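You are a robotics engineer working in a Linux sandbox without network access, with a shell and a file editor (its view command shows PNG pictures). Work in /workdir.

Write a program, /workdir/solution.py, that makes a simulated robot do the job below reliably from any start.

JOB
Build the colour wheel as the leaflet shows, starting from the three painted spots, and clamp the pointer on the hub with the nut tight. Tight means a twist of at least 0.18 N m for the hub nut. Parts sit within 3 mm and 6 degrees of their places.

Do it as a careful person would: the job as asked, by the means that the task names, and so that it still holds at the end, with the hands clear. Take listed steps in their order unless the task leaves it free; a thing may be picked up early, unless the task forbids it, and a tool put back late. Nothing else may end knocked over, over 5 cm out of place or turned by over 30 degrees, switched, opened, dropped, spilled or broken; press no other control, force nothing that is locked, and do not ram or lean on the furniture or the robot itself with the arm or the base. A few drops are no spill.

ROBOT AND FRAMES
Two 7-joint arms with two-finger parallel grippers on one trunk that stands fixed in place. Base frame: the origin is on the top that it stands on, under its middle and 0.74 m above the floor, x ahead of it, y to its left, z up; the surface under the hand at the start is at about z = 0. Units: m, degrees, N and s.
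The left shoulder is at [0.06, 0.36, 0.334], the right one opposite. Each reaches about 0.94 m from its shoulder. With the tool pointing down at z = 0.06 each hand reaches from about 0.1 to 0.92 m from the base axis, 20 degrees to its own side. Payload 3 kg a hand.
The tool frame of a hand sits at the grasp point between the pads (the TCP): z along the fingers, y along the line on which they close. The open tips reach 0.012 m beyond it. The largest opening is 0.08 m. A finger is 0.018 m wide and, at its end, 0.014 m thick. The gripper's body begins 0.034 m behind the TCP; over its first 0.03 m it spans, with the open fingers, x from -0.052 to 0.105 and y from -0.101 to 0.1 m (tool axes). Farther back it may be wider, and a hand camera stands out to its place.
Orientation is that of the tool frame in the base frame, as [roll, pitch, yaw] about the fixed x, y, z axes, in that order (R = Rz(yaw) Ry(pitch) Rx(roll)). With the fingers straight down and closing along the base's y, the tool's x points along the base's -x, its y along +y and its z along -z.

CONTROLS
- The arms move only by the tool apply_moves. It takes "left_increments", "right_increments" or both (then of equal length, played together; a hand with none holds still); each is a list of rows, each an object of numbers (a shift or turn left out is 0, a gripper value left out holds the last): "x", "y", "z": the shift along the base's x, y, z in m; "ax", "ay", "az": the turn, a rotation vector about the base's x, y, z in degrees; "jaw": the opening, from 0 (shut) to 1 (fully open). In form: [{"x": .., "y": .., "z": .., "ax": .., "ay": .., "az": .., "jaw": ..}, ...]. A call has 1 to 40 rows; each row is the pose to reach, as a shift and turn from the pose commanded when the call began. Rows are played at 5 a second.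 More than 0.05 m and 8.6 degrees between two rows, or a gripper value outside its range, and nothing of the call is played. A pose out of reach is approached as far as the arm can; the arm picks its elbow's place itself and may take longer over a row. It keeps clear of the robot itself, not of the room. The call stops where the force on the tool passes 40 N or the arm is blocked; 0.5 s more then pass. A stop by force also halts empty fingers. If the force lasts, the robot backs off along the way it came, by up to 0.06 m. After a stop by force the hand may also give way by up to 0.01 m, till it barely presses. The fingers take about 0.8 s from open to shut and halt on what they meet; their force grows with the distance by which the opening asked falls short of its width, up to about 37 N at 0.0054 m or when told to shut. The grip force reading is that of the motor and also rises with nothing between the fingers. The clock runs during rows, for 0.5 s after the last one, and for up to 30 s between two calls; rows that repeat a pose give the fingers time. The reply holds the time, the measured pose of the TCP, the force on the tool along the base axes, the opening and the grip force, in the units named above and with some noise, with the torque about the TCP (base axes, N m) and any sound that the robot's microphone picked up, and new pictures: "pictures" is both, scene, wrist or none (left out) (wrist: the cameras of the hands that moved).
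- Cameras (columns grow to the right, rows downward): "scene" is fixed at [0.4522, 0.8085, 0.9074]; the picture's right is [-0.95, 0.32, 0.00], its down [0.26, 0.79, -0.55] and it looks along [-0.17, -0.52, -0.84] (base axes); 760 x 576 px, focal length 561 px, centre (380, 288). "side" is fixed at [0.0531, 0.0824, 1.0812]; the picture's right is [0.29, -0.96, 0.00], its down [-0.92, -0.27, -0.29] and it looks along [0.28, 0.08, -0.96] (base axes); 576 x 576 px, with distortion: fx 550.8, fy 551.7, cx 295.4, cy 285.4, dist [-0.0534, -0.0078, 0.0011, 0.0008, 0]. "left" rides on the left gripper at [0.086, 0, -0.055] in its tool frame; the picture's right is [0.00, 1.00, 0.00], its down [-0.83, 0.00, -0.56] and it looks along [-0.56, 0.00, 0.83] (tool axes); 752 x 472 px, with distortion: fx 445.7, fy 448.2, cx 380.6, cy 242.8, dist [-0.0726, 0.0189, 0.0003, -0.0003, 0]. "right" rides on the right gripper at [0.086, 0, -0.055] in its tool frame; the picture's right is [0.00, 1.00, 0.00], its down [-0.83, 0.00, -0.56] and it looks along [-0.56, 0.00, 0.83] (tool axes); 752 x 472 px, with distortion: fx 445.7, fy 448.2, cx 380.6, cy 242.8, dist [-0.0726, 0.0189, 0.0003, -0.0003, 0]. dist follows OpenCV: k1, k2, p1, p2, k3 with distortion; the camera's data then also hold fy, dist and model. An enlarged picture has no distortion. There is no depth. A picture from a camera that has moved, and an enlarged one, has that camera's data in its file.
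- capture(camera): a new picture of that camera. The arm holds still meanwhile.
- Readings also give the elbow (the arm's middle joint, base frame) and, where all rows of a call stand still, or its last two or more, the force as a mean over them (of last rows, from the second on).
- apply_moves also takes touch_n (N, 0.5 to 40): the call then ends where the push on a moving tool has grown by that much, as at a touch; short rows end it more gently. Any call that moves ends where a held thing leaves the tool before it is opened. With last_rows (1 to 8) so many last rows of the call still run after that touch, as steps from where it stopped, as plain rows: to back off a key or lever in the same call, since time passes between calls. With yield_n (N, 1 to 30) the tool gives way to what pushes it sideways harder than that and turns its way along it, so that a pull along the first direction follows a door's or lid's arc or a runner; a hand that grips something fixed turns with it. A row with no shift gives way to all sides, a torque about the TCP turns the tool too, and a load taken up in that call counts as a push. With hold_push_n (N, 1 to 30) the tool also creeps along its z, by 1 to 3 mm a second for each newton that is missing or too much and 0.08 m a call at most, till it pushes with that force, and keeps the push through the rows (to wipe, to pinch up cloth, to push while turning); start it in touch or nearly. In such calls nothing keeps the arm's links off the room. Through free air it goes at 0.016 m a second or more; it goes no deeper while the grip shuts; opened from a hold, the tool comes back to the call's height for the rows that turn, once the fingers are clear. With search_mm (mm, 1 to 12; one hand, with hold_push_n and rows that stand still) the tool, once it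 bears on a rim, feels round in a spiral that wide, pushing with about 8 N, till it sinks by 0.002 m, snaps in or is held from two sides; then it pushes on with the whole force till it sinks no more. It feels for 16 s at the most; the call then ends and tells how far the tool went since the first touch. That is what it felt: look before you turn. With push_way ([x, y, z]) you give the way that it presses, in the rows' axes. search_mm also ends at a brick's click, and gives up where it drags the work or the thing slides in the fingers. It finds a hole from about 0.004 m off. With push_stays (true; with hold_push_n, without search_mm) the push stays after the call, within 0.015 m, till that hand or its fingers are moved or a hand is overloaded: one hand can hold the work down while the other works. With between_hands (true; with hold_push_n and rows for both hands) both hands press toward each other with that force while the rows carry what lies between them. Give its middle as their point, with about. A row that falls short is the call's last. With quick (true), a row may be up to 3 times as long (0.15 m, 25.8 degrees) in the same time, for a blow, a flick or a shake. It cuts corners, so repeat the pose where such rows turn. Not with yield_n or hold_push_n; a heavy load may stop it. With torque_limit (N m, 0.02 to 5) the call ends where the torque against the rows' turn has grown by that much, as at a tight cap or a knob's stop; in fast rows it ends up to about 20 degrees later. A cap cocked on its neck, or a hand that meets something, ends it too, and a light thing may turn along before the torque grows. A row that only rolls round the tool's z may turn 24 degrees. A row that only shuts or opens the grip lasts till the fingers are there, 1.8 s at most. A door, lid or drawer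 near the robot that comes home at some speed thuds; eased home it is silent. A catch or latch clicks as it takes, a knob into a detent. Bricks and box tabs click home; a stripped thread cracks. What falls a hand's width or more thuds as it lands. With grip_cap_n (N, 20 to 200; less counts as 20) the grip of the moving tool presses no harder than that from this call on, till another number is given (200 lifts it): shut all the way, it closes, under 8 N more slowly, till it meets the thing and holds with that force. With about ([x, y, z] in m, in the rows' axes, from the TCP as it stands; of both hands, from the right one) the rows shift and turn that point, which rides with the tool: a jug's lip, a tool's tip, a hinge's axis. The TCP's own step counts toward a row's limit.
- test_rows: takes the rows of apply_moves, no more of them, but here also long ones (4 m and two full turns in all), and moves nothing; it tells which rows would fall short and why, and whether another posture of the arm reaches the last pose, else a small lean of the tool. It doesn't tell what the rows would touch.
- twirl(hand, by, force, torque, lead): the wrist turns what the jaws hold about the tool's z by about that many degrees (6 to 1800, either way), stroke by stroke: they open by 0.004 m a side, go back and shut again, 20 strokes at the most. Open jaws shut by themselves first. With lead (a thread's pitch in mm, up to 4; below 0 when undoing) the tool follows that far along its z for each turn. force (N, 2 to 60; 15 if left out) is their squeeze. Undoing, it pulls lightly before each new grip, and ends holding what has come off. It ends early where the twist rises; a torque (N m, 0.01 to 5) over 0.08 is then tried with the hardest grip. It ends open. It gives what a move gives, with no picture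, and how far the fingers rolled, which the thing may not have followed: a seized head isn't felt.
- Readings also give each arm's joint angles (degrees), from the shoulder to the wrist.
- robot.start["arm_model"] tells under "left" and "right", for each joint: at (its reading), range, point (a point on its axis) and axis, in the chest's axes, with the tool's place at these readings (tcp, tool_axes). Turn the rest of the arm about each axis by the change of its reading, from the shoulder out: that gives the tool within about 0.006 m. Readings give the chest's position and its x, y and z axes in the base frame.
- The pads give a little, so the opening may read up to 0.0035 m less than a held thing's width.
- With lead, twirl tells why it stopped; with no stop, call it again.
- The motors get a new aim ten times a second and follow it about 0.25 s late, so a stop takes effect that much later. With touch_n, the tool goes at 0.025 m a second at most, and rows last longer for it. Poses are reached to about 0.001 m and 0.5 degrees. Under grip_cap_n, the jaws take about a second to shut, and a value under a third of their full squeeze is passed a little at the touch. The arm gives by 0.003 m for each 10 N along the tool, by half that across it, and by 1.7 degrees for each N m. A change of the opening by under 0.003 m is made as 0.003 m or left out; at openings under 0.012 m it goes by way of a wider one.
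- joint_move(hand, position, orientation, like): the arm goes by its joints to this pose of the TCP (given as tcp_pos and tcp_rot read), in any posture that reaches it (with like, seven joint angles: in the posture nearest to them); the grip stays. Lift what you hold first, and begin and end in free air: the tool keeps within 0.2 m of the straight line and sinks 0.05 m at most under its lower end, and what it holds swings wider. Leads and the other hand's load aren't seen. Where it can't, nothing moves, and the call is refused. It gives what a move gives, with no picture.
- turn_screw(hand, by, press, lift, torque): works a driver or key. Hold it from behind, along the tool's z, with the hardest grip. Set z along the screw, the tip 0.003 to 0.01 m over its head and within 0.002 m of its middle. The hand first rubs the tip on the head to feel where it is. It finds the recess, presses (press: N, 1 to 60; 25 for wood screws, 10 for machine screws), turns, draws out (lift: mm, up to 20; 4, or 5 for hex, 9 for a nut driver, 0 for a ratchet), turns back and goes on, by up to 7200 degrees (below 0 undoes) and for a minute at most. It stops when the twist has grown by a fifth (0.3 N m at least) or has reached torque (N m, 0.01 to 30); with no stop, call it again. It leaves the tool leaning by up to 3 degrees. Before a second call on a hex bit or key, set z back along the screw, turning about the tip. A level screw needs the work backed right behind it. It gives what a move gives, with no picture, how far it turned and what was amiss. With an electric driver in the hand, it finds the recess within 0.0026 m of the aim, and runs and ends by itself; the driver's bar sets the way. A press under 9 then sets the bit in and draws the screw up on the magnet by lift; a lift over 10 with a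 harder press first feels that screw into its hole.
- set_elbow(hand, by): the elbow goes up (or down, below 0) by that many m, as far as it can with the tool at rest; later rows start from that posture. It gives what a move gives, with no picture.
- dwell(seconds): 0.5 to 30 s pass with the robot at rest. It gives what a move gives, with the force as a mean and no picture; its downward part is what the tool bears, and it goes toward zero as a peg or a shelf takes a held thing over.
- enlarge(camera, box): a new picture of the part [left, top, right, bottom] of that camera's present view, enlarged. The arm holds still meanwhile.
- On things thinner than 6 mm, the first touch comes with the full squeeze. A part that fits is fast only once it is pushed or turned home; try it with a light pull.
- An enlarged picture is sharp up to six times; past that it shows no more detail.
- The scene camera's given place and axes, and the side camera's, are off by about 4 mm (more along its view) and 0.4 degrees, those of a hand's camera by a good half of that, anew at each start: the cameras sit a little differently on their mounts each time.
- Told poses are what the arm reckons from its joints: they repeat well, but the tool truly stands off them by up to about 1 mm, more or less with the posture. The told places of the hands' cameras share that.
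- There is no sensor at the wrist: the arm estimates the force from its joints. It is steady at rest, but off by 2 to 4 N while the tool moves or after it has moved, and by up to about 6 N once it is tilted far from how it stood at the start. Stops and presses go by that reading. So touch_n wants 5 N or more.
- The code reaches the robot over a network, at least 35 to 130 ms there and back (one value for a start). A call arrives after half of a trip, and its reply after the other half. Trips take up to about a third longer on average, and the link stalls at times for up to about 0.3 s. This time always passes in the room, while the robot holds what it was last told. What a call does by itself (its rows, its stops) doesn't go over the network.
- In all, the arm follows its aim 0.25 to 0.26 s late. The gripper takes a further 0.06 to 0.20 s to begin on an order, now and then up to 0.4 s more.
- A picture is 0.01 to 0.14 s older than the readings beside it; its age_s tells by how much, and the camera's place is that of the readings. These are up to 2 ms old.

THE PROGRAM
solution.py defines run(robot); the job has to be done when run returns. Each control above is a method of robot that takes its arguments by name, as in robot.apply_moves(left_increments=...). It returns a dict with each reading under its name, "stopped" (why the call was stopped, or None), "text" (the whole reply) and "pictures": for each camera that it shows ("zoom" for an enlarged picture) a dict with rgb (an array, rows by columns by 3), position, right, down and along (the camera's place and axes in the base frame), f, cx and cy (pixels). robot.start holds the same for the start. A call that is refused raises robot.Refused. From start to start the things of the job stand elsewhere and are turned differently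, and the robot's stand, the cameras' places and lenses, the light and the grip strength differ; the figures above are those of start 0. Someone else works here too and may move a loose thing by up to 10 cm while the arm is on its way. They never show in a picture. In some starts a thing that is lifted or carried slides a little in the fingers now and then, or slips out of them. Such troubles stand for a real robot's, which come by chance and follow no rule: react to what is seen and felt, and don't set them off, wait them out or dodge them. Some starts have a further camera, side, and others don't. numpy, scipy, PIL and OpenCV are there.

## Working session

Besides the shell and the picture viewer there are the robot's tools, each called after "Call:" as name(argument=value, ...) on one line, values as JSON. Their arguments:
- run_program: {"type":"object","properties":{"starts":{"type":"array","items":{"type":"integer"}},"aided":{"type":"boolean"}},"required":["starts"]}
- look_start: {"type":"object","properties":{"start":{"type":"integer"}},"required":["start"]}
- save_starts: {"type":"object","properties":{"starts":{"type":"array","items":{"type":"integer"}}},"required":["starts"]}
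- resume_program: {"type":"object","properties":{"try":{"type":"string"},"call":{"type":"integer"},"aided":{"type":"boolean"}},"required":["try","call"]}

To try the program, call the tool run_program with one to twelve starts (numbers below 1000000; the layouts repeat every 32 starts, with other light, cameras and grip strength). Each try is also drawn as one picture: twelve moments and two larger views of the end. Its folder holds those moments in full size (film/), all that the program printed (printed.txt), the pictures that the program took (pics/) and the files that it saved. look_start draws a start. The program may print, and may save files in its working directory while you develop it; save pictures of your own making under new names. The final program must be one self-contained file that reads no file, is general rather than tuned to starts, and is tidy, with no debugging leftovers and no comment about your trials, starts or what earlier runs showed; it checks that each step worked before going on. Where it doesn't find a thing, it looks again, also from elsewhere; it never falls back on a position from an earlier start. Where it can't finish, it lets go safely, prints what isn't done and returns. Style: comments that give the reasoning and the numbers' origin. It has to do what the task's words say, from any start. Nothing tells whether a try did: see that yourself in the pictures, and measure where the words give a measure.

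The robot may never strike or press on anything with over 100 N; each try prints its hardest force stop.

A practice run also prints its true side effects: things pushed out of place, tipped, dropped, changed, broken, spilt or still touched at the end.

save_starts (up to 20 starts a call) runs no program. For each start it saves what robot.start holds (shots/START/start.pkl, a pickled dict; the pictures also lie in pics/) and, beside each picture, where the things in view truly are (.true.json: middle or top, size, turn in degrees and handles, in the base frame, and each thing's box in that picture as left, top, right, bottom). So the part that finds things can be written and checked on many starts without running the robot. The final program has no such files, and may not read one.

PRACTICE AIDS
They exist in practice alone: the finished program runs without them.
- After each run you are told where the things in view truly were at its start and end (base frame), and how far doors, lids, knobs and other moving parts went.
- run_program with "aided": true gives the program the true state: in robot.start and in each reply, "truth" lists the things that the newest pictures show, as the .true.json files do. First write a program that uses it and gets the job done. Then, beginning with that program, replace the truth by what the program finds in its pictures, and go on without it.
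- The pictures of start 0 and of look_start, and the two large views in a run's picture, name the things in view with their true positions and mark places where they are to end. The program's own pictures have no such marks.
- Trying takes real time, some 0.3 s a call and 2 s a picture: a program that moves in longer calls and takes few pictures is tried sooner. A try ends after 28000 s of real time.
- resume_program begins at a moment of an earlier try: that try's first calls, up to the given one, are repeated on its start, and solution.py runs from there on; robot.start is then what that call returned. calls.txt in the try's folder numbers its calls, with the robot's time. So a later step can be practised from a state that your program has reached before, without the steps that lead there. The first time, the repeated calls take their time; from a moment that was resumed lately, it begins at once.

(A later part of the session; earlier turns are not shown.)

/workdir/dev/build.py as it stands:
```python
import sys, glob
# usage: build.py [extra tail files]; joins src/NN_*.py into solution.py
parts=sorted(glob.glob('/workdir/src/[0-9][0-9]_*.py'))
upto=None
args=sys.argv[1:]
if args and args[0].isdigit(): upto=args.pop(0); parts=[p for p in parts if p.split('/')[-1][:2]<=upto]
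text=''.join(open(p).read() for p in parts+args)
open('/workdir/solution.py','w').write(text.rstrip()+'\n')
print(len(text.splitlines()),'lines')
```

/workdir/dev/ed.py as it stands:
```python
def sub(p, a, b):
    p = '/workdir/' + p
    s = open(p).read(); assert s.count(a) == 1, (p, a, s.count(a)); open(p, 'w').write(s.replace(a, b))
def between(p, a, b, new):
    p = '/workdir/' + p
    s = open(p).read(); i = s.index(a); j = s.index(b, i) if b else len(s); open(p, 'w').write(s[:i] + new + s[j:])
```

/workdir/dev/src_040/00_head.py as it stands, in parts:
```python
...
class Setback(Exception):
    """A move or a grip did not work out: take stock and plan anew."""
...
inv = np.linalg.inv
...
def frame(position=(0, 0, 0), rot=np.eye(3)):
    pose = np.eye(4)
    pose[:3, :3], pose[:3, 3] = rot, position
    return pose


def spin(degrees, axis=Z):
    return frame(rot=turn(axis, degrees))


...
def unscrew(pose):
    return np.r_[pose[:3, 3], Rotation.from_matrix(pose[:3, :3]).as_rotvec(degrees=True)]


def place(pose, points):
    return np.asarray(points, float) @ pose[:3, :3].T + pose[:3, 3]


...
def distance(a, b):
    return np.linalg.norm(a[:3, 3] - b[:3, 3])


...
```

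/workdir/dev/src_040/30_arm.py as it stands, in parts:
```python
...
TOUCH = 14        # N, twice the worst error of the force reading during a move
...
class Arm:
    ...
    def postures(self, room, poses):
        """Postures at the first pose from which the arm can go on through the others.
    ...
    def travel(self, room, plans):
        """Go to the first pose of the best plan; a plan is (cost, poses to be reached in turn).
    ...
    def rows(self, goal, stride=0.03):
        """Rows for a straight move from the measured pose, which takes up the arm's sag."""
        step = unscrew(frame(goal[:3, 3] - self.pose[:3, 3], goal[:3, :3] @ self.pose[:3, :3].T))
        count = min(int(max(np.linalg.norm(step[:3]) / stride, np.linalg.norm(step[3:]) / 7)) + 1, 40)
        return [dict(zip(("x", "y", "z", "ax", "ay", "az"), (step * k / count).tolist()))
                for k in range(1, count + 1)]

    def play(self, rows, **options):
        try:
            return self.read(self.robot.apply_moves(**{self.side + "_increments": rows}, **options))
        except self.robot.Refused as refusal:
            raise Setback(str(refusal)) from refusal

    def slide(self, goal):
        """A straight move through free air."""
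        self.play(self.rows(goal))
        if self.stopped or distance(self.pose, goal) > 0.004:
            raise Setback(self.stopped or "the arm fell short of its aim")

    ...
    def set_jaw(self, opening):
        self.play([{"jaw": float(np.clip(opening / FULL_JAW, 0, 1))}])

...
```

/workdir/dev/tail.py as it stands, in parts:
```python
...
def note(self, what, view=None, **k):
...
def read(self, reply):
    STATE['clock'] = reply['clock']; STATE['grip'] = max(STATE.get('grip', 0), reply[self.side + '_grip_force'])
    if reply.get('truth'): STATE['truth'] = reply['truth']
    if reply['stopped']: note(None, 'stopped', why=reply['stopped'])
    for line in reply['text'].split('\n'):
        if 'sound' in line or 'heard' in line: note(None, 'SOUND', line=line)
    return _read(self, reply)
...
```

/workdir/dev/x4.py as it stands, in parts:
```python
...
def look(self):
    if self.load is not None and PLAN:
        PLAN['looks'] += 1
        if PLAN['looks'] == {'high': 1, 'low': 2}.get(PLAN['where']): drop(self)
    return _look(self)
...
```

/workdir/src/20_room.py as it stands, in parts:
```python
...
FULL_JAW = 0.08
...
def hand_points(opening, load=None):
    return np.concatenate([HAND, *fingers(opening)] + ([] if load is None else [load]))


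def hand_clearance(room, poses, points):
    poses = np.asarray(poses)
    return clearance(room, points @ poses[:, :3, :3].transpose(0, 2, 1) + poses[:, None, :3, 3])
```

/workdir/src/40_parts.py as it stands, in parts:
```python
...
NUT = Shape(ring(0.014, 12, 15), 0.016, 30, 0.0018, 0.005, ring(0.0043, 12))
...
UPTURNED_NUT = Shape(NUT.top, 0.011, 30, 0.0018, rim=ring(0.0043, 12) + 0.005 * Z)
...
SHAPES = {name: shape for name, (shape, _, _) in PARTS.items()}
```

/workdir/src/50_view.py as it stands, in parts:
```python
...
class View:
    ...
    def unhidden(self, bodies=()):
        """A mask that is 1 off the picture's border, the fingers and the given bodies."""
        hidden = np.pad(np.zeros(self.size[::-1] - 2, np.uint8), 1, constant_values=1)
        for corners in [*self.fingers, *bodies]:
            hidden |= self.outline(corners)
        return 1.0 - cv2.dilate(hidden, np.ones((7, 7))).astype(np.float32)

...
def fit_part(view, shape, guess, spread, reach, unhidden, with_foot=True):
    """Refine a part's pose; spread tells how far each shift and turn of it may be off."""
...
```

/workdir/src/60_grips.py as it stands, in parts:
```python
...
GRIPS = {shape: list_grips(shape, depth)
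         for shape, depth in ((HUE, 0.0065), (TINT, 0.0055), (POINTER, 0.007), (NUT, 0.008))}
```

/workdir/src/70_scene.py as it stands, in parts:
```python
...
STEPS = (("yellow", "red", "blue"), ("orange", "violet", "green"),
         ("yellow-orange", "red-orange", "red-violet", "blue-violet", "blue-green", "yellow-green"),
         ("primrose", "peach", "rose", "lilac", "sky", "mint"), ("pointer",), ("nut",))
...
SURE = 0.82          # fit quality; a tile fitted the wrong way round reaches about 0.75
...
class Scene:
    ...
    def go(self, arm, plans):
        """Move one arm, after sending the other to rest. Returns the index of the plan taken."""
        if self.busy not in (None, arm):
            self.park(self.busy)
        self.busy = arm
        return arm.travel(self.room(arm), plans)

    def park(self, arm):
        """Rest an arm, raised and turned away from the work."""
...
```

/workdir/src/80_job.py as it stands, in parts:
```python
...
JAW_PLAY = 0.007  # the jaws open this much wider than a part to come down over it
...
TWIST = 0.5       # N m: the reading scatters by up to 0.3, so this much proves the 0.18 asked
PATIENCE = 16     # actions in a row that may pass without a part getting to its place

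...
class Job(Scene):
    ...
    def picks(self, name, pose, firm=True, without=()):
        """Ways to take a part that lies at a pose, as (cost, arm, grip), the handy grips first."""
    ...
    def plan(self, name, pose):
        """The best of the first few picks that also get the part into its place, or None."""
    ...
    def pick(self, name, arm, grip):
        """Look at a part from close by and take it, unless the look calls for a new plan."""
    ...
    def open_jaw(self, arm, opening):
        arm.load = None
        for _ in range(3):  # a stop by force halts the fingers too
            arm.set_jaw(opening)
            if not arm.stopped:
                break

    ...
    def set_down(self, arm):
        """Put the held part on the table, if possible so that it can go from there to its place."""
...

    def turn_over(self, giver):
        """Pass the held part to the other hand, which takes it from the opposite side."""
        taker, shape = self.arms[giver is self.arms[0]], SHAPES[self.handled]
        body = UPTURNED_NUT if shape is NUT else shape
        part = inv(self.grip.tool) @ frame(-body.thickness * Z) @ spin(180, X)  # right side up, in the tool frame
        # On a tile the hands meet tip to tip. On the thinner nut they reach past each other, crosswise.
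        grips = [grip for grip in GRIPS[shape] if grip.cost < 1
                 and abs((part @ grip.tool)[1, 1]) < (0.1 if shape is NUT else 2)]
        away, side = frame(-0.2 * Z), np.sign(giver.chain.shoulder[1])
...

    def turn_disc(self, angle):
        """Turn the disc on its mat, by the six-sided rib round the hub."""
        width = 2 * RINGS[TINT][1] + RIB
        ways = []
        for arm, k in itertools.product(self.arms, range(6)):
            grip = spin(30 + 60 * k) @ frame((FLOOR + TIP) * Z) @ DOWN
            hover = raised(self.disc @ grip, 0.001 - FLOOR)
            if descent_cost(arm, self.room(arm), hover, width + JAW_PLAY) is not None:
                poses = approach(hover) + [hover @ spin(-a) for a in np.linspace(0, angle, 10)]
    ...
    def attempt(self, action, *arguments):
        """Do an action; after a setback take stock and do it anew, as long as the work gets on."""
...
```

Call:
run_program(starts=[0,13,20], aided=true)

```text
start 0: the program ran to its end; ended at 548 s after 183 calls; force stops 0; side effects: none; picture: runs/043_start0/film.png
truly, at the start (base frame, m): colour wheel disc middle [0.355, 0.2, 0.028], turned -90.0 degrees; primrose tint tile middle [0.423, -0.235, 0.011], turned -173.0 degrees; peach tint tile middle [0.395, -0.097, 0.011], turned -90.0 degrees; rose tint tile middle [0.395, 0.497, 0.011], turned -90.0 degrees; lilac tint tile middle [0.504, -0.14, 0.011], turned -131.0 degrees; sky tint tile middle [0.462, 0.014, 0.011], turned -12.0 degrees; mint tint tile middle [0.315, 0.405, 0.011], turned -90.0 degrees; yellow hue tile middle [0.247, 0.394, 0.011], turned 87.0 degrees; yellow orange hue tile middle [0.315, 0.497, 0.011], turned -90.0 degrees; orange hue tile middle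 [0.315, -0.097, 0.011], turned -90.0 degrees; red orange hue tile middle [0.315, 0.589, 0.011], turned -90.0 degrees; red hue tile middle [0.378, -0.016, 0.011], turned -92.0 degrees; red violet hue tile middle [0.395, 0.405, 0.011], turned -90.0 degrees; violet hue tile middle [0.422, -0.165, 0.011], turned -2.0 degrees; blue violet hue tile middle [0.235, 0.497, 0.011], turned -90.0 degrees; blue hue tile middle [0.208, -0.161, 0.011], turned -134.0 degrees
truly, at the end (base frame, m): colour wheel disc middle [0.355, 0.2, 0.028], turned -90.0 degrees; primrose tint tile middle [0.423, -0.235, 0.011], turned -173.0 degrees; peach tint tile middle [0.395, -0.097, 0.011], turned -90.0 degrees; rose tint tile middle [0.395, 0.497, 0.011], turned -90.0 degrees; lilac tint tile middle [0.504, -0.14, 0.011], turned -131.0 degrees; sky tint tile middle [0.462, 0.014, 0.011], turned -12.0 degrees; mint tint tile middle [0.315, 0.405, 0.011], turned -90.0 degrees; yellow hue tile middle [0.518, 0.228, 0.026], turned -159.0 degrees; yellow orange hue tile middle [0.315, 0.497, 0.011], turned -90.0 degrees; orange hue tile middle [0.315, -0.097, 0.011], turned -90.0 degrees; red orange hue tile middle [0.315, 0.589, 0.011], turned -90.0 degrees; red hue tile middle [0.378, -0.016, 0.011], turned -92.0 degrees; red violet hue tile middle [0.395, 0.405, 0.011], turned -90.0 degrees; violet hue tile middle [0.422, -0.165, 0.011], turned -2.0 degrees; blue violet hue tile middle [0.235, 0.497, 0.011], turned -90.0 degrees; blue hue tile middle [0.208, -0.161, 0.011], turned -134.0 degrees
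solution.py:430: UserWarning: Gimbal lock detected. Setting third angle to zero since it is not possible to uniquely determine all angles.
  share = next((share for share in (1, 0.7, 0.5, 0.3, 0.15)
STUCK the yellow is not to be found ['yellow', 'yellow-orange', 'orange', 'red-orange', 'red', 'red-violet', 'violet', 'blue-violet', 'blue', 'blue-green', 'green', 'yellow-green', 'primrose', 'peach', 'rose', 'lilac', 'sky', 'mint', 'pointer', 'nut']
real 750 cpu 265 pictures 73 seated 0 tight False grip 37.5

start 13: the program ran to its end; ended at 205 s after 94 calls; force stops 0; side effects: none; picture: runs/043_start13/film.png
truly, at the start (base frame, m): colour wheel disc middle [0.355, 0.2, 0.028], turned -90.0 degrees; primrose tint tile middle [0.207, -0.237, 0.011], turned 33.0 degrees; peach tint tile middle [0.418, -0.162, 0.011], turned -152.0 degrees; rose tint tile middle [0.395, 0.497, 0.011], turned -90.0 degrees; lilac tint tile middle [0.178, -0.106, 0.009], turned -95.0 degrees; sky tint tile middle [0.315, -0.005, 0.011], turned -90.0 degrees; mint tint tile middle [0.184, 0.596, 0.009], turned 89.0 degrees; yellow hue tile middle [0.235, 0.405, 0.011], turned -90.0 degrees; yellow orange hue tile middle [0.5, 0.609, 0.011], turned 168.0 degrees; orange hue tile middle [0.306, -0.12, 0.011], turned 4.0 degrees; red orange hue tile middle [0.315, 0.589, 0.011], turned -90.0 degrees; red hue tile middle [0.395, -0.005, 0.011], turned -90.0 degrees; red violet hue tile middle [0.395, 0.405, 0.011], turned -90.0 degrees; violet hue tile middle [0.501, -0.133, 0.011], turned 175.0 degrees; blue violet hue tile middle [0.235, 0.497, 0.011], turned -90.0 degrees; blue hue tile middle [0.377, -0.248, 0.009], turned 1.0 degrees
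truly, at the end (base frame, m): colour wheel disc middle [0.355, 0.2, 0.028], turned -90.0 degrees; primrose tint tile middle [0.207, -0.237, 0.011], turned 33.0 degrees; peach tint tile middle [0.418, -0.162, 0.011], turned -152.0 degrees; rose tint tile middle [0.395, 0.497, 0.011], turned -90.0 degrees; lilac tint tile middle [0.178, -0.106, 0.009], turned -95.0 degrees; sky tint tile middle [0.315, -0.005, 0.011], turned -90.0 degrees; mint tint tile middle [0.184, 0.596, 0.009], turned 89.0 degrees; yellow hue tile middle [0.295, -0.201, 0.011], turned -89.0 degrees; yellow orange hue tile middle [0.5, 0.609, 0.011], turned 168.0 degrees; orange hue tile middle [0.306, -0.12, 0.011], turned 4.0 degrees; red orange hue tile middle [0.315, 0.589, 0.011], turned -90.0 degrees; red hue tile middle [0.395, -0.005, 0.011], turned -90.0 degrees; red violet hue tile middle [0.395, 0.405, 0.011], turned -90.0 degrees; violet hue tile middle [0.501, -0.133, 0.011], turned 175.0 degrees; blue violet hue tile middle [0.235, 0.497, 0.011], turned -90.0 degrees; blue hue tile middle [0.377, -0.248, 0.009], turned 1.0 degrees
solution.py:430: UserWarning: Gimbal lock detected. Setting third angle to zero since it is not possible to uniquely determine all angles.
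  share = next((share for share in (1, 0.7, 0.5, 0.3, 0.15)
STUCK the hands cannot meet to turn the yellow over ['yellow', 'yellow-orange', 'orange', 'red-orange', 'red', 'red-violet', 'violet', 'blue-violet', 'blue', 'blue-green', 'green', 'yellow-green', 'primrose', 'peach', 'rose', 'lilac', 'sky', 'mint', 'pointer', 'nut']
real 289 cpu 76 pictures 32 seated 0 tight False grip 27.7

start 20: the program ran to its end; ended at 206 s after 98 calls; force stops 0; side effects: none; picture: runs/043_start20/film.png
truly, at the start (base frame, m): colour wheel disc middle [0.305, 0.3, 0.028], turned -90.0 degrees; primrose tint tile middle [0.265, -0.089, 0.011], turned -90.0 degrees; peach tint tile middle [0.362, 0.072, 0.011], turned 154.0 degrees; rose tint tile middle [0.363, 0.573, 0.011], turned 19.0 degrees; lilac tint tile middle [0.142, 0.024, 0.011], turned -122.0 degrees; sky tint tile middle [0.367, -0.137, 0.011], turned 64.0 degrees; mint tint tile middle [0.281, 0.502, 0.011], turned -152.0 degrees; yellow hue tile middle [0.167, 0.499, 0.011], turned -62.0 degrees; yellow orange hue tile middle [0.265, 0.597, 0.011], turned -90.0 degrees; orange hue tile middle [0.248, 0.03, 0.011], turned -41.0 degrees; red orange hue tile middle [0.265, 0.689, 0.011], turned -90.0 degrees; red hue tile middle [0.464, -0.053, 0.011], turned -51.0 degrees; red violet hue tile middle [0.178, 0.695, 0.011], turned 13.0 degrees; violet hue tile middle [0.351, -0.022, 0.011], turned -114.0 degrees; blue violet hue tile middle [0.338, 0.681, 0.011], turned 75.0 degrees; blue hue tile middle [0.169, -0.109, 0.011], turned -117.0 degrees
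truly, at the end (base frame, m): colour wheel disc middle [0.305, 0.3, 0.028], turned -90.0 degrees; primrose tint tile middle [0.265, -0.089, 0.011], turned -90.0 degrees; peach tint tile middle [0.362, 0.072, 0.011], turned 154.0 degrees; rose tint tile middle [0.363, 0.573, 0.011], turned 19.0 degrees; lilac tint tile middle [0.142, 0.024, 0.011], turned -122.0 degrees; sky tint tile middle [0.367, -0.137, 0.011], turned 64.0 degrees; mint tint tile middle [0.281, 0.502, 0.011], turned -152.0 degrees; yellow hue tile middle [0.386, -0.22, 0.007], turned -91.0 degrees; yellow orange hue tile middle [0.265, 0.597, 0.011], turned -90.0 degrees; orange hue tile middle [0.248, 0.03, 0.011], turned -41.0 degrees; red orange hue tile middle [0.265, 0.689, 0.011], turned -90.0 degrees; red hue tile middle [0.464, -0.053, 0.011], turned -51.0 degrees; red violet hue tile middle [0.178, 0.695, 0.011], turned 13.0 degrees; violet hue tile middle [0.351, -0.022, 0.011], turned -114.0 degrees; blue violet hue tile middle [0.338, 0.681, 0.011], turned 75.0 degrees; blue hue tile middle [0.169, -0.109, 0.011], turned -117.0 degrees
solution.py:430: UserWarning: Gimbal lock detected. Setting third angle to zero since it is not possible to uniquely determine all angles.
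  share = next((share for share in (1, 0.7, 0.5, 0.3, 0.15)
STUCK the hands cannot meet to turn the yellow over ['yellow', 'yellow-orange', 'orange', 'red-orange', 'red', 'red-violet', 'violet', 'blue-violet', 'blue', 'blue-green', 'green', 'yellow-green', 'primrose', 'peach', 'rose', 'lilac', 'sky', 'mint', 'pointer', 'nut']
real 289 cpu 74 pictures 32 seated 0 tight False grip 26.7
```

```bash
cd /workdir; for s in 0 13 20; do echo == $s; awk '$1>=40' runs/043_start$s/notes.txt | grep -v -E " check | disc n| part name" | cut -c1-230 | head -24; done
```

```text
== 0
40 108s c48 fits q=[1.00] upturned=False
40 108s c48 pick name=yellow q=1.00 pose=(246.6,392.7,17.2 h177.3 s0.0) TRUE err [-0.44 -1.29 -0.29] yaw 0.3 tilt 0
40 108s c48 plan name=yellow arm=left cost=90.00 firm=False
43 113s c49 fits q=[1.00] upturned=False
43 113s c49 pick name=yellow q=1.00 pose=(246.8,392.9,17.2 h177.2 s0.0) TRUE err [-0.20 -1.08 -0.26] yaw 0.2 tilt 0
45 117s c49 down off=[0.33 -0.23 0.26 0.18 -0.20 -0.13] q=[-18 23 24 161 132 -12 50]
46 118s c49 shut d=-1.20 force=[1.60 -2.00 3.30]
47 120s c51 refusal why=it found no way there; nothing moved q=[-51 -2.99 48 159 38 41 68]
47 120s c51 refusal why=it found no way there; nothing moved q=[-51 1.80 49 160 72 22 55]
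47 120s c51 refusal why=it found no way there; nothing moved q=[-51 5.00 49 160 95 8.58 46]
48 123s c51 split share=0.30 q=[-48 7.80 48 160 117 -3.90 39] goal=[-51 -2.99 48 159 38 41 68]
48 123s c51 refusal why=it found no way there; nothing moved q=[-51 -2.99 48 159 38 41 68]
49 125s c51 split share=0.70 q=[-50 0.20 48 160 62 27 59] goal=[-51 -2.99 48 159 38 41 68]
50 127s c51 refusal why=it found no way there; nothing moved q=[-5.63 14 33 153 115 77 -170]
51 132s c51 split share=0.70 q=[-19 9.10 37 155 92 66 -98] goal=[-5.63 14 33 153 115 77 -170]
52 134s c51 meet ways=12 cost=120.82 q=[-5.90 14 34 153 114 77 -170] pose=(360.0,-0.3,189.8 h-136.3 s89.9)
52 134s c51 SETBACK why=the hands cannot meet to turn the yellow over
60 147s c55 SETBACK why=the hands cannot meet to turn the yellow over
66 158s c58 SETBACK why=the hands cannot meet to turn the yellow over
72 168s c62 SETBACK why=the hands cannot meet to turn the yellow over
78 179s c65 SETBACK why=the hands cannot meet to turn the yellow over
84 190s c69 SETBACK why=the hands cannot meet to turn the yellow over
90 200s c72 SETBACK why=the hands cannot meet to turn the yellow over
96 211s c76 SETBACK why=the hands cannot meet to turn the yellow over
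== 13
41 110s c48 fits q=[1.00] upturned=False
41 110s c48 pick name=yellow q=1.00 pose=(235.7,404.4,16.3 h0.0 s0.0) TRUE err [0.65 -0.61 -1.18] yaw 0.0 tilt 0
43 115s c48 down off=[-0.43 0.81 0.08 0.22 0.40 0.14] q=[-21 25 21 154 142 -15 36]
44 116s c48 shut d=-1.20 force=[-0.30 -2.40 1.00]
45 118s c50 refusal why=it found no way there; nothing moved q=[-44 5.67 38 151 28 40 76]
45 118s c50 refusal why=it found no way there; nothing moved q=[-43 8.32 38 152 67 20 59]
45 118s c50 refusal why=it found no way there; nothing moved q=[-43 10 38 153 92 7.30 47]
46 121s c50 split share=0.30 q=[-42 12 38 154 118 -5.70 36] goal=[-44 5.67 38 151 28 40 76]
46 121s c50 refusal why=it found no way there; nothing moved q=[-44 5.67 38 151 28 40 76]
47 124s c50 split share=0.70 q=[-40 7.20 35 152 56 27 64] goal=[-44 5.67 38 151 28 40 76]
50 133s c50 meet ways=15 cost=133.44 q=[-6.30 14 34 153 115 76 -170] pose=(359.6,-0.5,190.0 h0.0 s90.0)
50 133s c50 SETBACK why=the hands cannot meet to turn the yellow over
54 139s c51 SETBACK why=the hands cannot meet to turn the yellow over
56 143s c53 SETBACK why=the hands cannot meet to turn the yellow over
58 146s c55 SETBACK why=the hands cannot meet to turn the yellow over
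60 149s c57 SETBACK why=the hands cannot meet to turn the yellow over
62 153s c58 SETBACK why=the hands cannot meet to turn the yellow over
64 156s c60 SETBACK why=the hands cannot meet to turn the yellow over
66 159s c62 SETBACK why=the hands cannot meet to turn the yellow over
68 163s c63 SETBACK why=the hands cannot meet to turn the yellow over
70 166s c65 SETBACK why=the hands cannot meet to turn the yellow over
72 169s c67 SETBACK why=the hands cannot meet to turn the yellow over
74 173s c69 SETBACK why=the hands cannot meet to turn the yellow over
76 176s c70 SETBACK why=the hands cannot meet to turn the yellow over
== 20
40 71s c45 plan name=yellow arm=left cost=90.00 firm=False
44 110s c46 fits q=[1.00] upturned=False
44 110s c46 pick name=yellow q=1.00 pose=(166.7,497.9,17.6 h27.8 s0.0) TRUE err [-0.27 -1.05 0.08] yaw -0.2 tilt 0
46 114s c46 down off=[-0.82 0.54 -0.30 0.12 0.60 0.09] q=[-52 24 17 156 143 -14 29]
47 116s c46 shut d=-1.10 force=[-0.80 -1.10 0.50]
48 117s c48 refusal why=it found no way there; nothing moved q=[-53 7.30 23 147 21 48 76]
48 117s c48 refusal why=it found no way there; nothing moved q=[-59 8.86 27 150 62 27 56]
48 117s c48 refusal why=it found no way there; nothing moved q=[-63 9.90 29 152 89 12 43]
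49 121s c48 split share=0.30 q=[-71 12 34 153 120 -3.10 26] goal=[-53 7.30 23 147 21 48 76]
49 121s c48 refusal why=it found no way there; nothing moved q=[-53 7.30 23 147 21 48 76]
50 124s c48 split share=0.70 q=[-56 8.40 25 149 51 33 60] goal=[-53 7.30 23 147 21 48 76]
53 132s c48 meet ways=11 cost=148.54 q=[-19 17 46 153 113 73 -172] pose=(360.1,-0.5,190.1 h90.0 s90.0)
53 132s c48 SETBACK why=the hands cannot meet to turn the yellow over
57 139s c50 SETBACK why=the hands cannot meet to turn the yellow over
59 143s c52 SETBACK why=the hands cannot meet to turn the yellow over
61 146s c54 SETBACK why=the hands cannot meet to turn the yellow over
63 150s c55 SETBACK why=the hands cannot meet to turn the yellow over
65 153s c57 SETBACK why=the hands cannot meet to turn the yellow over
67 156s c59 SETBACK why=the hands cannot meet to turn the yellow over
69 159s c60 SETBACK why=the hands cannot meet to turn the yellow over
71 163s c62 SETBACK why=the hands cannot meet to turn the yellow over
73 166s c64 SETBACK why=the hands cannot meet to turn the yellow over
75 169s c66 SETBACK why=the hands cannot meet to turn the yellow over
77 172s c67 SETBACK why=the hands cannot meet to turn the yellow over
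```

```bash
cd /workdir && cat > dev/e1.py <<'E'
exec(open('dev/ed.py').read())
P='src/80_job.py'
s=open(P).read()
a=s.index('    def turn_over(self, giver):'); b=s.index('    def turn_disc(self, angle):')
s=s[:a]+'''    def meetings(self, giver, taker, part):
        """Ways for the hands to face each other, as (cost, giver's poses, taker's poses, taker's grip)."""
        shape, side = SHAPES[self.handled], np.sign(giver.chain.shoulder[1])
        # On a tile the hands meet tip to tip. On the thinner nut they reach past each other, crosswise.
        grips = [grip for grip in GRIPS[shape]
                 if grip.cost < 1 and (shape is not NUT or abs((part @ grip.tool)[1, 1]) < 0.1)]
        rooms = self.room(giver), self.room(taker)
        for x, yaw, roll, grip in itertools.product((0.43, 0.36), (0, 25, -25), range(15, 360, 30), grips):
            # Midway between the arms, and high enough for a hand on its side to clear the wheel.
            give = frame((x, 0, 0.19)) @ spin(yaw) @ spin(90 * side, X) @ spin(roll)
            take = give @ part @ grip.tool
            lines = [give, give @ APART], [take @ APART, take @ frame(-0.06 * Z)]
            cost = sum(min((cost for cost, _ in arm.postures(room, line)), default=np.inf)
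                       if hand_clearance(room, line, hand_points(FULL_JAW)).min() > 0.02 else np.inf
                       for arm, room, line in zip((giver, taker), rooms, lines))
            if cost < np.inf:
                yield cost, *lines, grip

    def turn_over(self, giver):
        """Pass the held part to the other hand, which takes it from the opposite side."""
        taker, shape = self.arms[giver is self.arms[0]], SHAPES[self.handled]
        thickness = (UPTURNED_NUT if shape is NUT else shape).thickness
        part = inv(self.grip.tool) @ frame(-thickness * Z) @ spin(180, X)  # its true top, in the tool frame
        ways = list(self.meetings(giver, taker, part))
        taken = self.go(giver, [way[:2] for way in ways])
        giver.rest = giver.q
        self.note("meet", None, ways=len(ways), cost=taken is not None and ways[taken][0], q=giver.q, pose=giver.pose)
        if taken is None or taker.travel(self.room(taker), [(0, ways[taken][2])]) is None:
            raise Setback(f"the hands cannot meet to turn the {self.handled} over")
        _, _, (_, near), grip = ways[taken]
        try:
            taker.set_jaw(grip.width + 2 * JAW_PLAY)
            taker.slide(near)
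            view = taker.look()
            fit = fit_part(view, shape, giver.pose @ part, (0.002, 0.002, 0.002, 2, 2, 2), 0.005, view.unhidden())
            self.note("offered", view, q=fit.quality, pose=fit.pose, d=unscrew(inv(giver.pose @ part) @ fit.pose) * [1e3, 1e3, 1e3, 1, 1, 1], jq=taker.q)
            tool = (fit.pose if fit.quality > SURE else giver.pose @ part) @ grip.tool
            taker.slide(tool @ frame(-0.015 * Z))
            taker.play(taker.rows(tool, 0.003), touch_n=TOUCH)
            self.note("met", None, off=unscrew(inv(tool) @ taker.pose) * [1e3, 1e3, 1e3, 1, 1, 1], force=taker.force)
            taker.set_jaw(0)
            self.note("took", None, d=(taker.opening - grip.width) * 1e3, force=taker.force)
            if distance(taker.pose, tool) > 0.004 or abs(taker.opening - grip.width) > 0.004:
                raise Setback(f"the other hand did not get hold of the {self.handled}")
            taker.load = place(inv(grip.tool), shape.corners)
            giver, taker, self.grip, self.upturned = taker, giver, grip, False
        finally:  # either way, the empty hand goes to rest
            self.busy, giver.rest = giver, giver.q
            self.open_jaw(taker, grip.width + 2 * JAW_PLAY)
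            taker.slide(taker.pose @ APART)
            self.park(taker)
            self.busy = giver

'''+s[b:]
open(P,'w').write(s)
sub(P,'''PATIENCE = 16 ''','''APART = frame(-0.2 * Z)  # from so far off, one hand moves up to the other in a straight line
PATIENCE = 16 ''')
E
python3 dev/e1.py && cat > dev/x5.py <<'E'
import random
def go_on(self):
    hue = next(n for s in STEPS[:3] for n in s if self.plan(n, self.loose[n]) and n not in STEPS[0])
    tint = next(n for n in STEPS[3] if self.plan(n, self.loose[n]))
    names = [hue, tint, 'nut']; note(None, 'FLIP', names=names)
    done = []
    def flip(name):
        arm = self.busy
        if not (arm and arm.load is not None):
            way = next(self.picks(name, self.loose[name]))
            self.pick(name, *way[1:]); return True
        if name not in done:
            self.turn_over(arm); done.append(name); self.upturned = True
        self.set_down(self.busy)
        return self.busy.load is not None
    for name in names:
        self.idle = 10
        while self.attempt(flip, name): pass
    self.idle = 0
    steps = [[hue], [tint], ['pointer'], ['nut']]
    for count in range(1, 5):
        while self.attempt(self.work_on, steps[:count]): pass
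Job.go_on = go_on
E
python3 dev/build.py dev/tail.py dev/x5.py
```

```text
2063 lines
```

Call:
run_program(starts=[13,20], aided=true)

```text
start 13: the program ran to its end; ended at 824 s after 447 calls; force stops 0; side effects: none; picture: runs/044_start13/film.png
truly, at the start (base frame, m): colour wheel disc middle [0.355, 0.2, 0.028], turned -90.0 degrees; primrose tint tile middle [0.207, -0.237, 0.011], turned 33.0 degrees; peach tint tile middle [0.418, -0.162, 0.011], turned -152.0 degrees; rose tint tile middle [0.395, 0.497, 0.011], turned -90.0 degrees; lilac tint tile middle [0.178, -0.106, 0.009], turned -95.0 degrees; sky tint tile middle [0.315, -0.005, 0.011], turned -90.0 degrees; mint tint tile middle [0.184, 0.596, 0.009], turned 89.0 degrees; yellow hue tile middle [0.235, 0.405, 0.011], turned -90.0 degrees; yellow orange hue tile middle [0.5, 0.609, 0.011], turned 168.0 degrees; orange hue tile middle [0.306, -0.12, 0.011], turned 4.0 degrees; red orange hue tile middle [0.315, 0.589, 0.011], turned -90.0 degrees; red hue tile middle [0.395, -0.005, 0.011], turned -90.0 degrees; red violet hue tile middle [0.395, 0.405, 0.011], turned -90.0 degrees; violet hue tile middle [0.501, -0.133, 0.011], turned 175.0 degrees; blue violet hue tile middle [0.235, 0.497, 0.011], turned -90.0 degrees; blue hue tile middle [0.377, -0.248, 0.009], turned 1.0 degrees
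truly, at the end (base frame, m): colour wheel disc middle [0.355, 0.201, 0.028], turned -90.0 degrees; peach tint tile middle [0.419, -0.161, 0.011], turned -152.0 degrees; rose tint tile middle [0.396, 0.498, 0.011], turned -90.0 degrees; sky tint tile middle [0.316, -0.004, 0.011], turned -90.0 degrees; mint tint tile middle [0.184, 0.597, 0.009], turned 90.0 degrees; yellow hue tile middle [0.236, 0.406, 0.011], turned -90.0 degrees; yellow orange hue tile middle [0.501, 0.61, 0.011], turned 168.0 degrees; orange hue tile middle [0.408, 0.108, 0.02], turned -150.0 degrees; red orange hue tile middle [0.316, 0.59, 0.011], turned -90.0 degrees; red hue tile middle [0.396, -0.004, 0.011], turned -90.0 degrees; red violet hue tile middle [0.396, 0.406, 0.011], turned -90.0 degrees; violet hue tile middle [0.502, -0.132, 0.011], turned 175.0 degrees; blue violet hue tile middle [0.236, 0.498, 0.011], turned -90.0 degrees; blue hue tile middle [0.378, -0.248, 0.009], turned 0.0 degrees; blue green hue tile middle [0.409, 0.603, 0.011], turned 128.0 degrees; green hue tile middle [0.222, -0.02, 0.011], turned -19.0 degrees
real 950 cpu 87 pictures 57 seated 4 tight True grip 27.7

start 20: the program ran to its end; ended at 268 s after 125 calls; force stops 0; side effects: none; picture: runs/044_start20/film.png
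truly, at the start (base frame, m): colour wheel disc middle [0.305, 0.3, 0.028], turned -90.0 degrees; primrose tint tile middle [0.265, -0.089, 0.011], turned -90.0 degrees; peach tint tile middle [0.362, 0.072, 0.011], turned 154.0 degrees; rose tint tile middle [0.363, 0.573, 0.011], turned 19.0 degrees; lilac tint tile middle [0.142, 0.024, 0.011], turned -122.0 degrees; sky tint tile middle [0.367, -0.137, 0.011], turned 64.0 degrees; mint tint tile middle [0.281, 0.502, 0.011], turned -152.0 degrees; yellow hue tile middle [0.167, 0.499, 0.011], turned -62.0 degrees; yellow orange hue tile middle [0.265, 0.597, 0.011], turned -90.0 degrees; orange hue tile middle [0.248, 0.03, 0.011], turned -41.0 degrees; red orange hue tile middle [0.265, 0.689, 0.011], turned -90.0 degrees; red hue tile middle [0.464, -0.053, 0.011], turned -51.0 degrees; red violet hue tile middle [0.178, 0.695, 0.011], turned 13.0 degrees; violet hue tile middle [0.351, -0.022, 0.011], turned -114.0 degrees; blue violet hue tile middle [0.338, 0.681, 0.011], turned 75.0 degrees; blue hue tile middle [0.169, -0.109, 0.011], turned -117.0 degrees
truly, at the end (base frame, m): colour wheel disc middle [0.305, 0.3, 0.028], turned -90.0 degrees; primrose tint tile middle [0.304, -0.099, 0.011], turned 90.0 degrees; peach tint tile middle [0.362, 0.072, 0.011], turned 154.0 degrees; rose tint tile middle [0.363, 0.573, 0.011], turned 19.0 degrees; lilac tint tile middle [0.142, 0.024, 0.011], turned -122.0 degrees; sky tint tile middle [0.367, -0.137, 0.011], turned 64.0 degrees; mint tint tile middle [0.281, 0.502, 0.011], turned -152.0 degrees; yellow hue tile middle [0.167, 0.499, 0.011], turned -62.0 degrees; yellow orange hue tile middle [0.265, 0.597, 0.011], turned -90.0 degrees; orange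 hue tile middle [0.265, -0.002, 0.011], turned 90.0 degrees; red orange hue tile middle [0.265, 0.689, 0.011], turned -90.0 degrees; red hue tile middle [0.464, -0.053, 0.011], turned -51.0 degrees; red violet hue tile middle [0.178, 0.695, 0.011], turned 13.0 degrees; violet hue tile middle [0.351, -0.022, 0.011], turned -114.0 degrees; blue violet hue tile middle [0.338, 0.681, 0.011], turned 75.0 degrees; blue hue tile middle [0.169, -0.109, 0.011], turned -117.0 degrees
STUCK the hands cannot meet to turn the nut over ['yellow', 'yellow-orange', 'orange', 'red-orange', 'red', 'red-violet', 'violet', 'blue-violet', 'blue', 'blue-green', 'green', 'yellow-green', 'primrose', 'peach', 'rose', 'lilac', 'sky', 'mint', 'pointer', 'nut']
real 295 cpu 65 pictures 30 seated 0 tight False grip 26.5
```

```bash
cd /workdir; for s in 13 20; do echo == $s; grep -E "FLIP|meet |offered|met |took|SETBACK|fits| put | in left|stopped" runs/044_start$s/notes.txt | cut -c1-210 | head -52; done
```

```text
== 13
37 71s c41 FLIP names=['orange', 'primrose', 'nut']
40 105s c42 fits q=[1.00] upturned=False
46 119s c44 meet ways=42 cost=129.53 q=[36 12 -7.20 154 118 84 28] pose=(360.4,-0.2,189.9 h0.6 s89.9)
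50 125s c44 offered q=1.00 pose=(361.9,19.6,191.8 h0.4 s88.4) d=[1.00 -2.25 1.32 -1.63 -0.18 -0.43] jq=[-32 12 45 159 100 79 26]
52 128s c44 met off=[0.32 -0.55 -0.06 0.32 -0.11 -0.04] force=[-2.30 0.20 0.70]
53 130s c44 took d=-1.00 force=[-2.40 -0.10 1.50]
63 152s c46 stopped why=stopped in row 9 (left hand): the force on the tool changed by as much as was asked; the commanded pose now lies on the row's line, as far along as the tool got
63 152s c46 put name=orange pose=(375.6,-100.0,17.7 h0.0 s0.0) left=0.28 TRUE err [0.55 0.00 0.22] yaw -180.0 tilt 180
70 168s c47 fits q=[1.00] upturned=False
73 172s c48 fits q=[1.00] upturned=False
82 194s c50 meet ways=40 cost=100.46 q=[32 12 -3.10 154 118 84 -152] pose=(360.3,0.2,190.4 h179.9 s90.0)
86 200s c50 offered q=0.92 pose=(361.4,24.1,190.2 h0.1 s78.3) d=[1.07 -2.41 2.63 -2.19 -0.12 -0.63] jq=[-7.10 20 17 158 102 94 18]
88 203s c50 met off=[-0.03 0.23 -0.26 0.05 0.02 0.24] force=[-2.40 -1.50 0.70]
89 204s c50 took d=-1.00 force=[-4.10 -2.00 1.20]
98 228s c52 stopped why=stopped in row 9 (left hand): the force on the tool changed by as much as was asked; the commanded pose now lies on the row's line, as far along as the tool got
98 228s c52 put name=primrose pose=(295.6,-80.0,17.7 h0.0 s0.0) left=0.58 TRUE err [0.55 0.00 0.22] yaw -180.0 tilt 180
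103 239s c54 fits q=[1.00 0.81] upturned=False
107 246s c55 meet ways=0 cost=False q=[42 27 -0.60 122 0.60 31 29] pose=(490.4,-14.5,84.8 h168.3 s0.3)
107 246s c55 SETBACK why=the hands cannot meet to turn the nut over
110 254s c57 meet ways=0 cost=False q=[22 -13 -0.10 148 -0.30 44 -158] pose=(454.3,200.7,236.6 h0.1 s0.2)
110 254s c57 SETBACK why=the hands cannot meet to turn the nut over
114 265s c60 meet ways=38 cost=97.70 q=[-2.10 20 26 143 109 75 -120] pose=(430.5,0.4,190.3 h179.7 s90.0)
118 271s c60 offered q=0.78 pose=(428.5,-17.2,189.3 h-0.9 s89.0) d=[-2.12 -0.45 2.65 -1.23 -0.61 0.69] jq=[-11 16 22 148 99 81 -29]
120 274s c60 met off=[0.85 0.43 -0.20 0.04 0.14 0.10] force=[-0.90 -2.80 1.10]
121 275s c60 took d=-0.75 force=[-2.60 -2.50 1.60]
129 294s c62 put name=nut pose=(435.1,-80.0,20.7 h0.0 s0.0) left=-5.85
134 303s c63 fits q=[1.00] upturned=True
138 310s c64 meet ways=0 cost=False q=[33 8.60 5.50 154 -3.10 18 -48] pose=(374.4,-100.5,84.2 h-90.6 s0.4)
138 310s c64 SETBACK why=the hands cannot meet to turn the orange over
147 330s c69 meet ways=42 cost=128.71 q=[31 12 -2.30 154 118 84 -122] pose=(360.1,-0.4,189.9 h179.8 s89.9)
151 336s c69 offered q=0.97 pose=(360.7,20.6,190.6 h0.8 s89.2) d=[-0.09 -0.90 2.54 -1.90 -0.62 -0.69] jq=[-31 12 44 159 100 79 56]
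153 338s c69 met off=[0.43 -0.78 -0.84 -0.17 -0.08 0.03] force=[-2.00 -0.50 2.50]
154 340s c69 took d=-1.00 force=[-3.20 -1.20 1.80]
164 357s c69 in left=1.26 off=[0.10 -0.28 -1.26 0.15 -0.11 0.06] force=[-2.60 -1.10 3.80] q=[35 20 0.70 148 0.20 11 66]
172 368s c71 fits q=[1.00] upturned=True
176 374s c72 meet ways=0 cost=False q=[59 18 2.50 138 -1.80 24 -27] pose=(296.2,-78.5,85.0 h89.8 s0.0)
176 374s c72 SETBACK why=the hands cannot meet to turn the primrose over
179 381s c74 meet ways=0 cost=False q=[24 -13 -1.40 149 -0.90 44 -157] pose=(453.9,199.8,236.9 h0.1 s0.3)
179 381s c74 SETBACK why=the hands cannot meet to turn the primrose over
183 392s c76 meet ways=40 cost=127.20 q=[32 12 -3.70 154 118 84 -182] pose=(359.6,0.1,190.2 h-0.5 s89.9)
187 398s c76 offered q=0.94 pose=(359.1,-19.9,190.8 h-0.0 s88.8) d=[-0.34 0.67 0.55 1.41 -0.05 0.17] jq=[25 9.00 -12 159 104 89 -2.60]
189 401s c76 met off=[-0.04 -0.04 -0.96 -0.10 -0.23 0.01] force=[-2.30 -2.00 -0.20]
190 402s c77 took d=-1.10 force=[-4.40 -2.30 -0.20]
201 426s c77 in left=0.82 off=[0.49 0.15 -0.82 -0.26 0.11 -0.01] force=[-4.40 -2.30 2.30] q=[34 49 28 99 -33 42 -191]
211 447s c80 fits q=[0.93] upturned=False
221 462s c80 in left=0.08 off=[-0.11 -0.02 -0.08 0.27 -0.10 0.17] force=[1.60 -1.50 0.40] q=[31 11 -1.40 165 5.60 3.30 24]
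229 473s c83 fits q=[0.81 1.00] upturned=True
236 488s c84 meet ways=38 cost=99.25 q=[-2.40 20 26 143 109 75 -30] pose=(430.3,0.1,189.8 h180.0 s89.9)
240 494s c85 offered q=0.93 pose=(430.9,-18.2,189.6 h-178.2 s89.6) d=[0.07 0.58 3.27 -0.52 -0.50 -4.85] jq=[-11 16 22 148 99 81 61]
242 497s c85 met off=[0.62 0.17 -0.74 0.02 0.11 0.15] force=[0.60 -2.80 0.10]
243 498s c85 took d=-1.55 force=[-0.80 -4.50 -0.20]
253 516s c85 stopped why=stopped in row 7 (right hand): the force on the tool changed by as much as was asked; the commanded pose now lies on the row's line, as far along as the tool got
== 20
39 68s c41 FLIP names=['orange', 'primrose', 'nut']
42 103s c42 fits q=[1.00] upturned=False
48 116s c44 meet ways=42 cost=101.70 q=[-3.00 20 27 143 109 75 90] pose=(429.9,-0.3,189.8 h-0.1 s89.9)
52 123s c44 offered q=1.00 pose=(430.3,17.1,190.0 h-4.5 s88.9) d=[-0.06 -0.45 -1.10 -0.08 1.20 0.47] jq=[-12 16 23 148 98 81 91]
54 126s c44 met off=[0.51 -0.11 -1.60 0.15 0.11 -0.03] force=[-0.70 4.90 -0.90]
55 127s c44 took d=-1.00 force=[-1.00 3.90 -0.20]
64 151s c45 stopped why=stopped in row 9 (left hand): the force on the tool changed by as much as was asked; the commanded pose now lies on the row's line, as far along as the tool got
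64 151s c45 put name=orange pose=(265.6,0.0,17.5 h0.0 s0.0) left=1.09 TRUE err [0.55 1.00 0.01] yaw -180.0 tilt 180
69 160s c47 fits q=[1.00] upturned=False
73 166s c47 meet ways=0 cost=False q=[64 18 0.80 138 -1.00 24 -24] pose=(265.2,-88.5,84.7 h90.3 s0.2)
73 166s c47 SETBACK why=the hands cannot meet to turn the primrose over
76 173s c49 meet ways=0 cost=False q=[10 -27 -0.40 162 -0.30 46 -170] pose=(404.4,299.0,236.3 h-0.1 s0.0)
76 173s c49 SETBACK why=the hands cannot meet to turn the primrose over
80 183s c51 meet ways=40 cost=127.27 q=[-1.90 20 26 143 109 75 -150] pose=(429.6,-0.4,189.5 h-179.9 s90.0)
84 188s c51 offered q=0.96 pose=(429.7,-21.5,188.7 h1.6 s89.9) d=[0.29 -0.71 1.62 -0.24 1.43 -0.33] jq=[-38 23 48 148 93 72 30]
86 191s c51 met off=[0.13 0.56 -0.60 0.25 0.05 -0.33] force=[-1.50 -0.10 0.90]
87 193s c51 took d=-1.10 force=[-4.00 0.90 1.90]
96 218s c53 stopped why=stopped in row 9 (right hand): the force on the tool changed by as much as was asked; the commanded pose now lies on the row's line, as far along as the tool got
96 218s c53 put name=primrose pose=(304.3,-100.0,18.1 h0.0 s0.0) left=-1.07 TRUE err [0.25 -1.00 0.57] yaw -180.0 tilt 180
101 228s c55 fits q=[0.97 0.79] upturned=False
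105 235s c55 meet ways=0 cost=False q=[44 26 -0.10 123 -0.10 30 39] pose=(468.5,35.5,85.0 h-175.0 s0.3)
105 235s c55 SETBACK why=the hands cannot meet to turn the nut over
108 240s c57 meet ways=0 cost=False q=[70 17 -4.20 111 1.30 52 -24] pose=(304.6,200.7,236.3 h-90.2 s0.1)
108 240s c57 SETBACK why=the hands cannot meet to turn the nut over
110 243s c59 meet ways=0 cost=False q=[70 17 -4.20 111 1.30 52 -24] pose=(305.7,200.3,235.9 h-90.2 s0.1)
110 243s c59 SETBACK why=the hands cannot meet to turn the nut over
112 247s c61 meet ways=0 cost=False q=[66 17 -0.20 111 -0.10 52 -23] pose=(305.8,200.3,236.0 h-90.2 s0.1)
112 247s c61 SETBACK why=the hands cannot meet to turn the nut over
114 250s c63 meet ways=0 cost=False q=[66 17 -0.20 111 -0.10 52 -23] pose=(305.8,200.3,236.0 h-90.2 s0.2)
114 250s c63 SETBACK why=the hands cannot meet to turn the nut over
118 261s c65 stopped why=stopped in row 9 (right hand): the force on the tool changed by as much as was asked; the commanded pose now lies on the row's line, as far along as the tool got
118 261s c65 put name=nut pose=(385.7,120.0,20.3 h0.0 s0.0) left=-0.54
```

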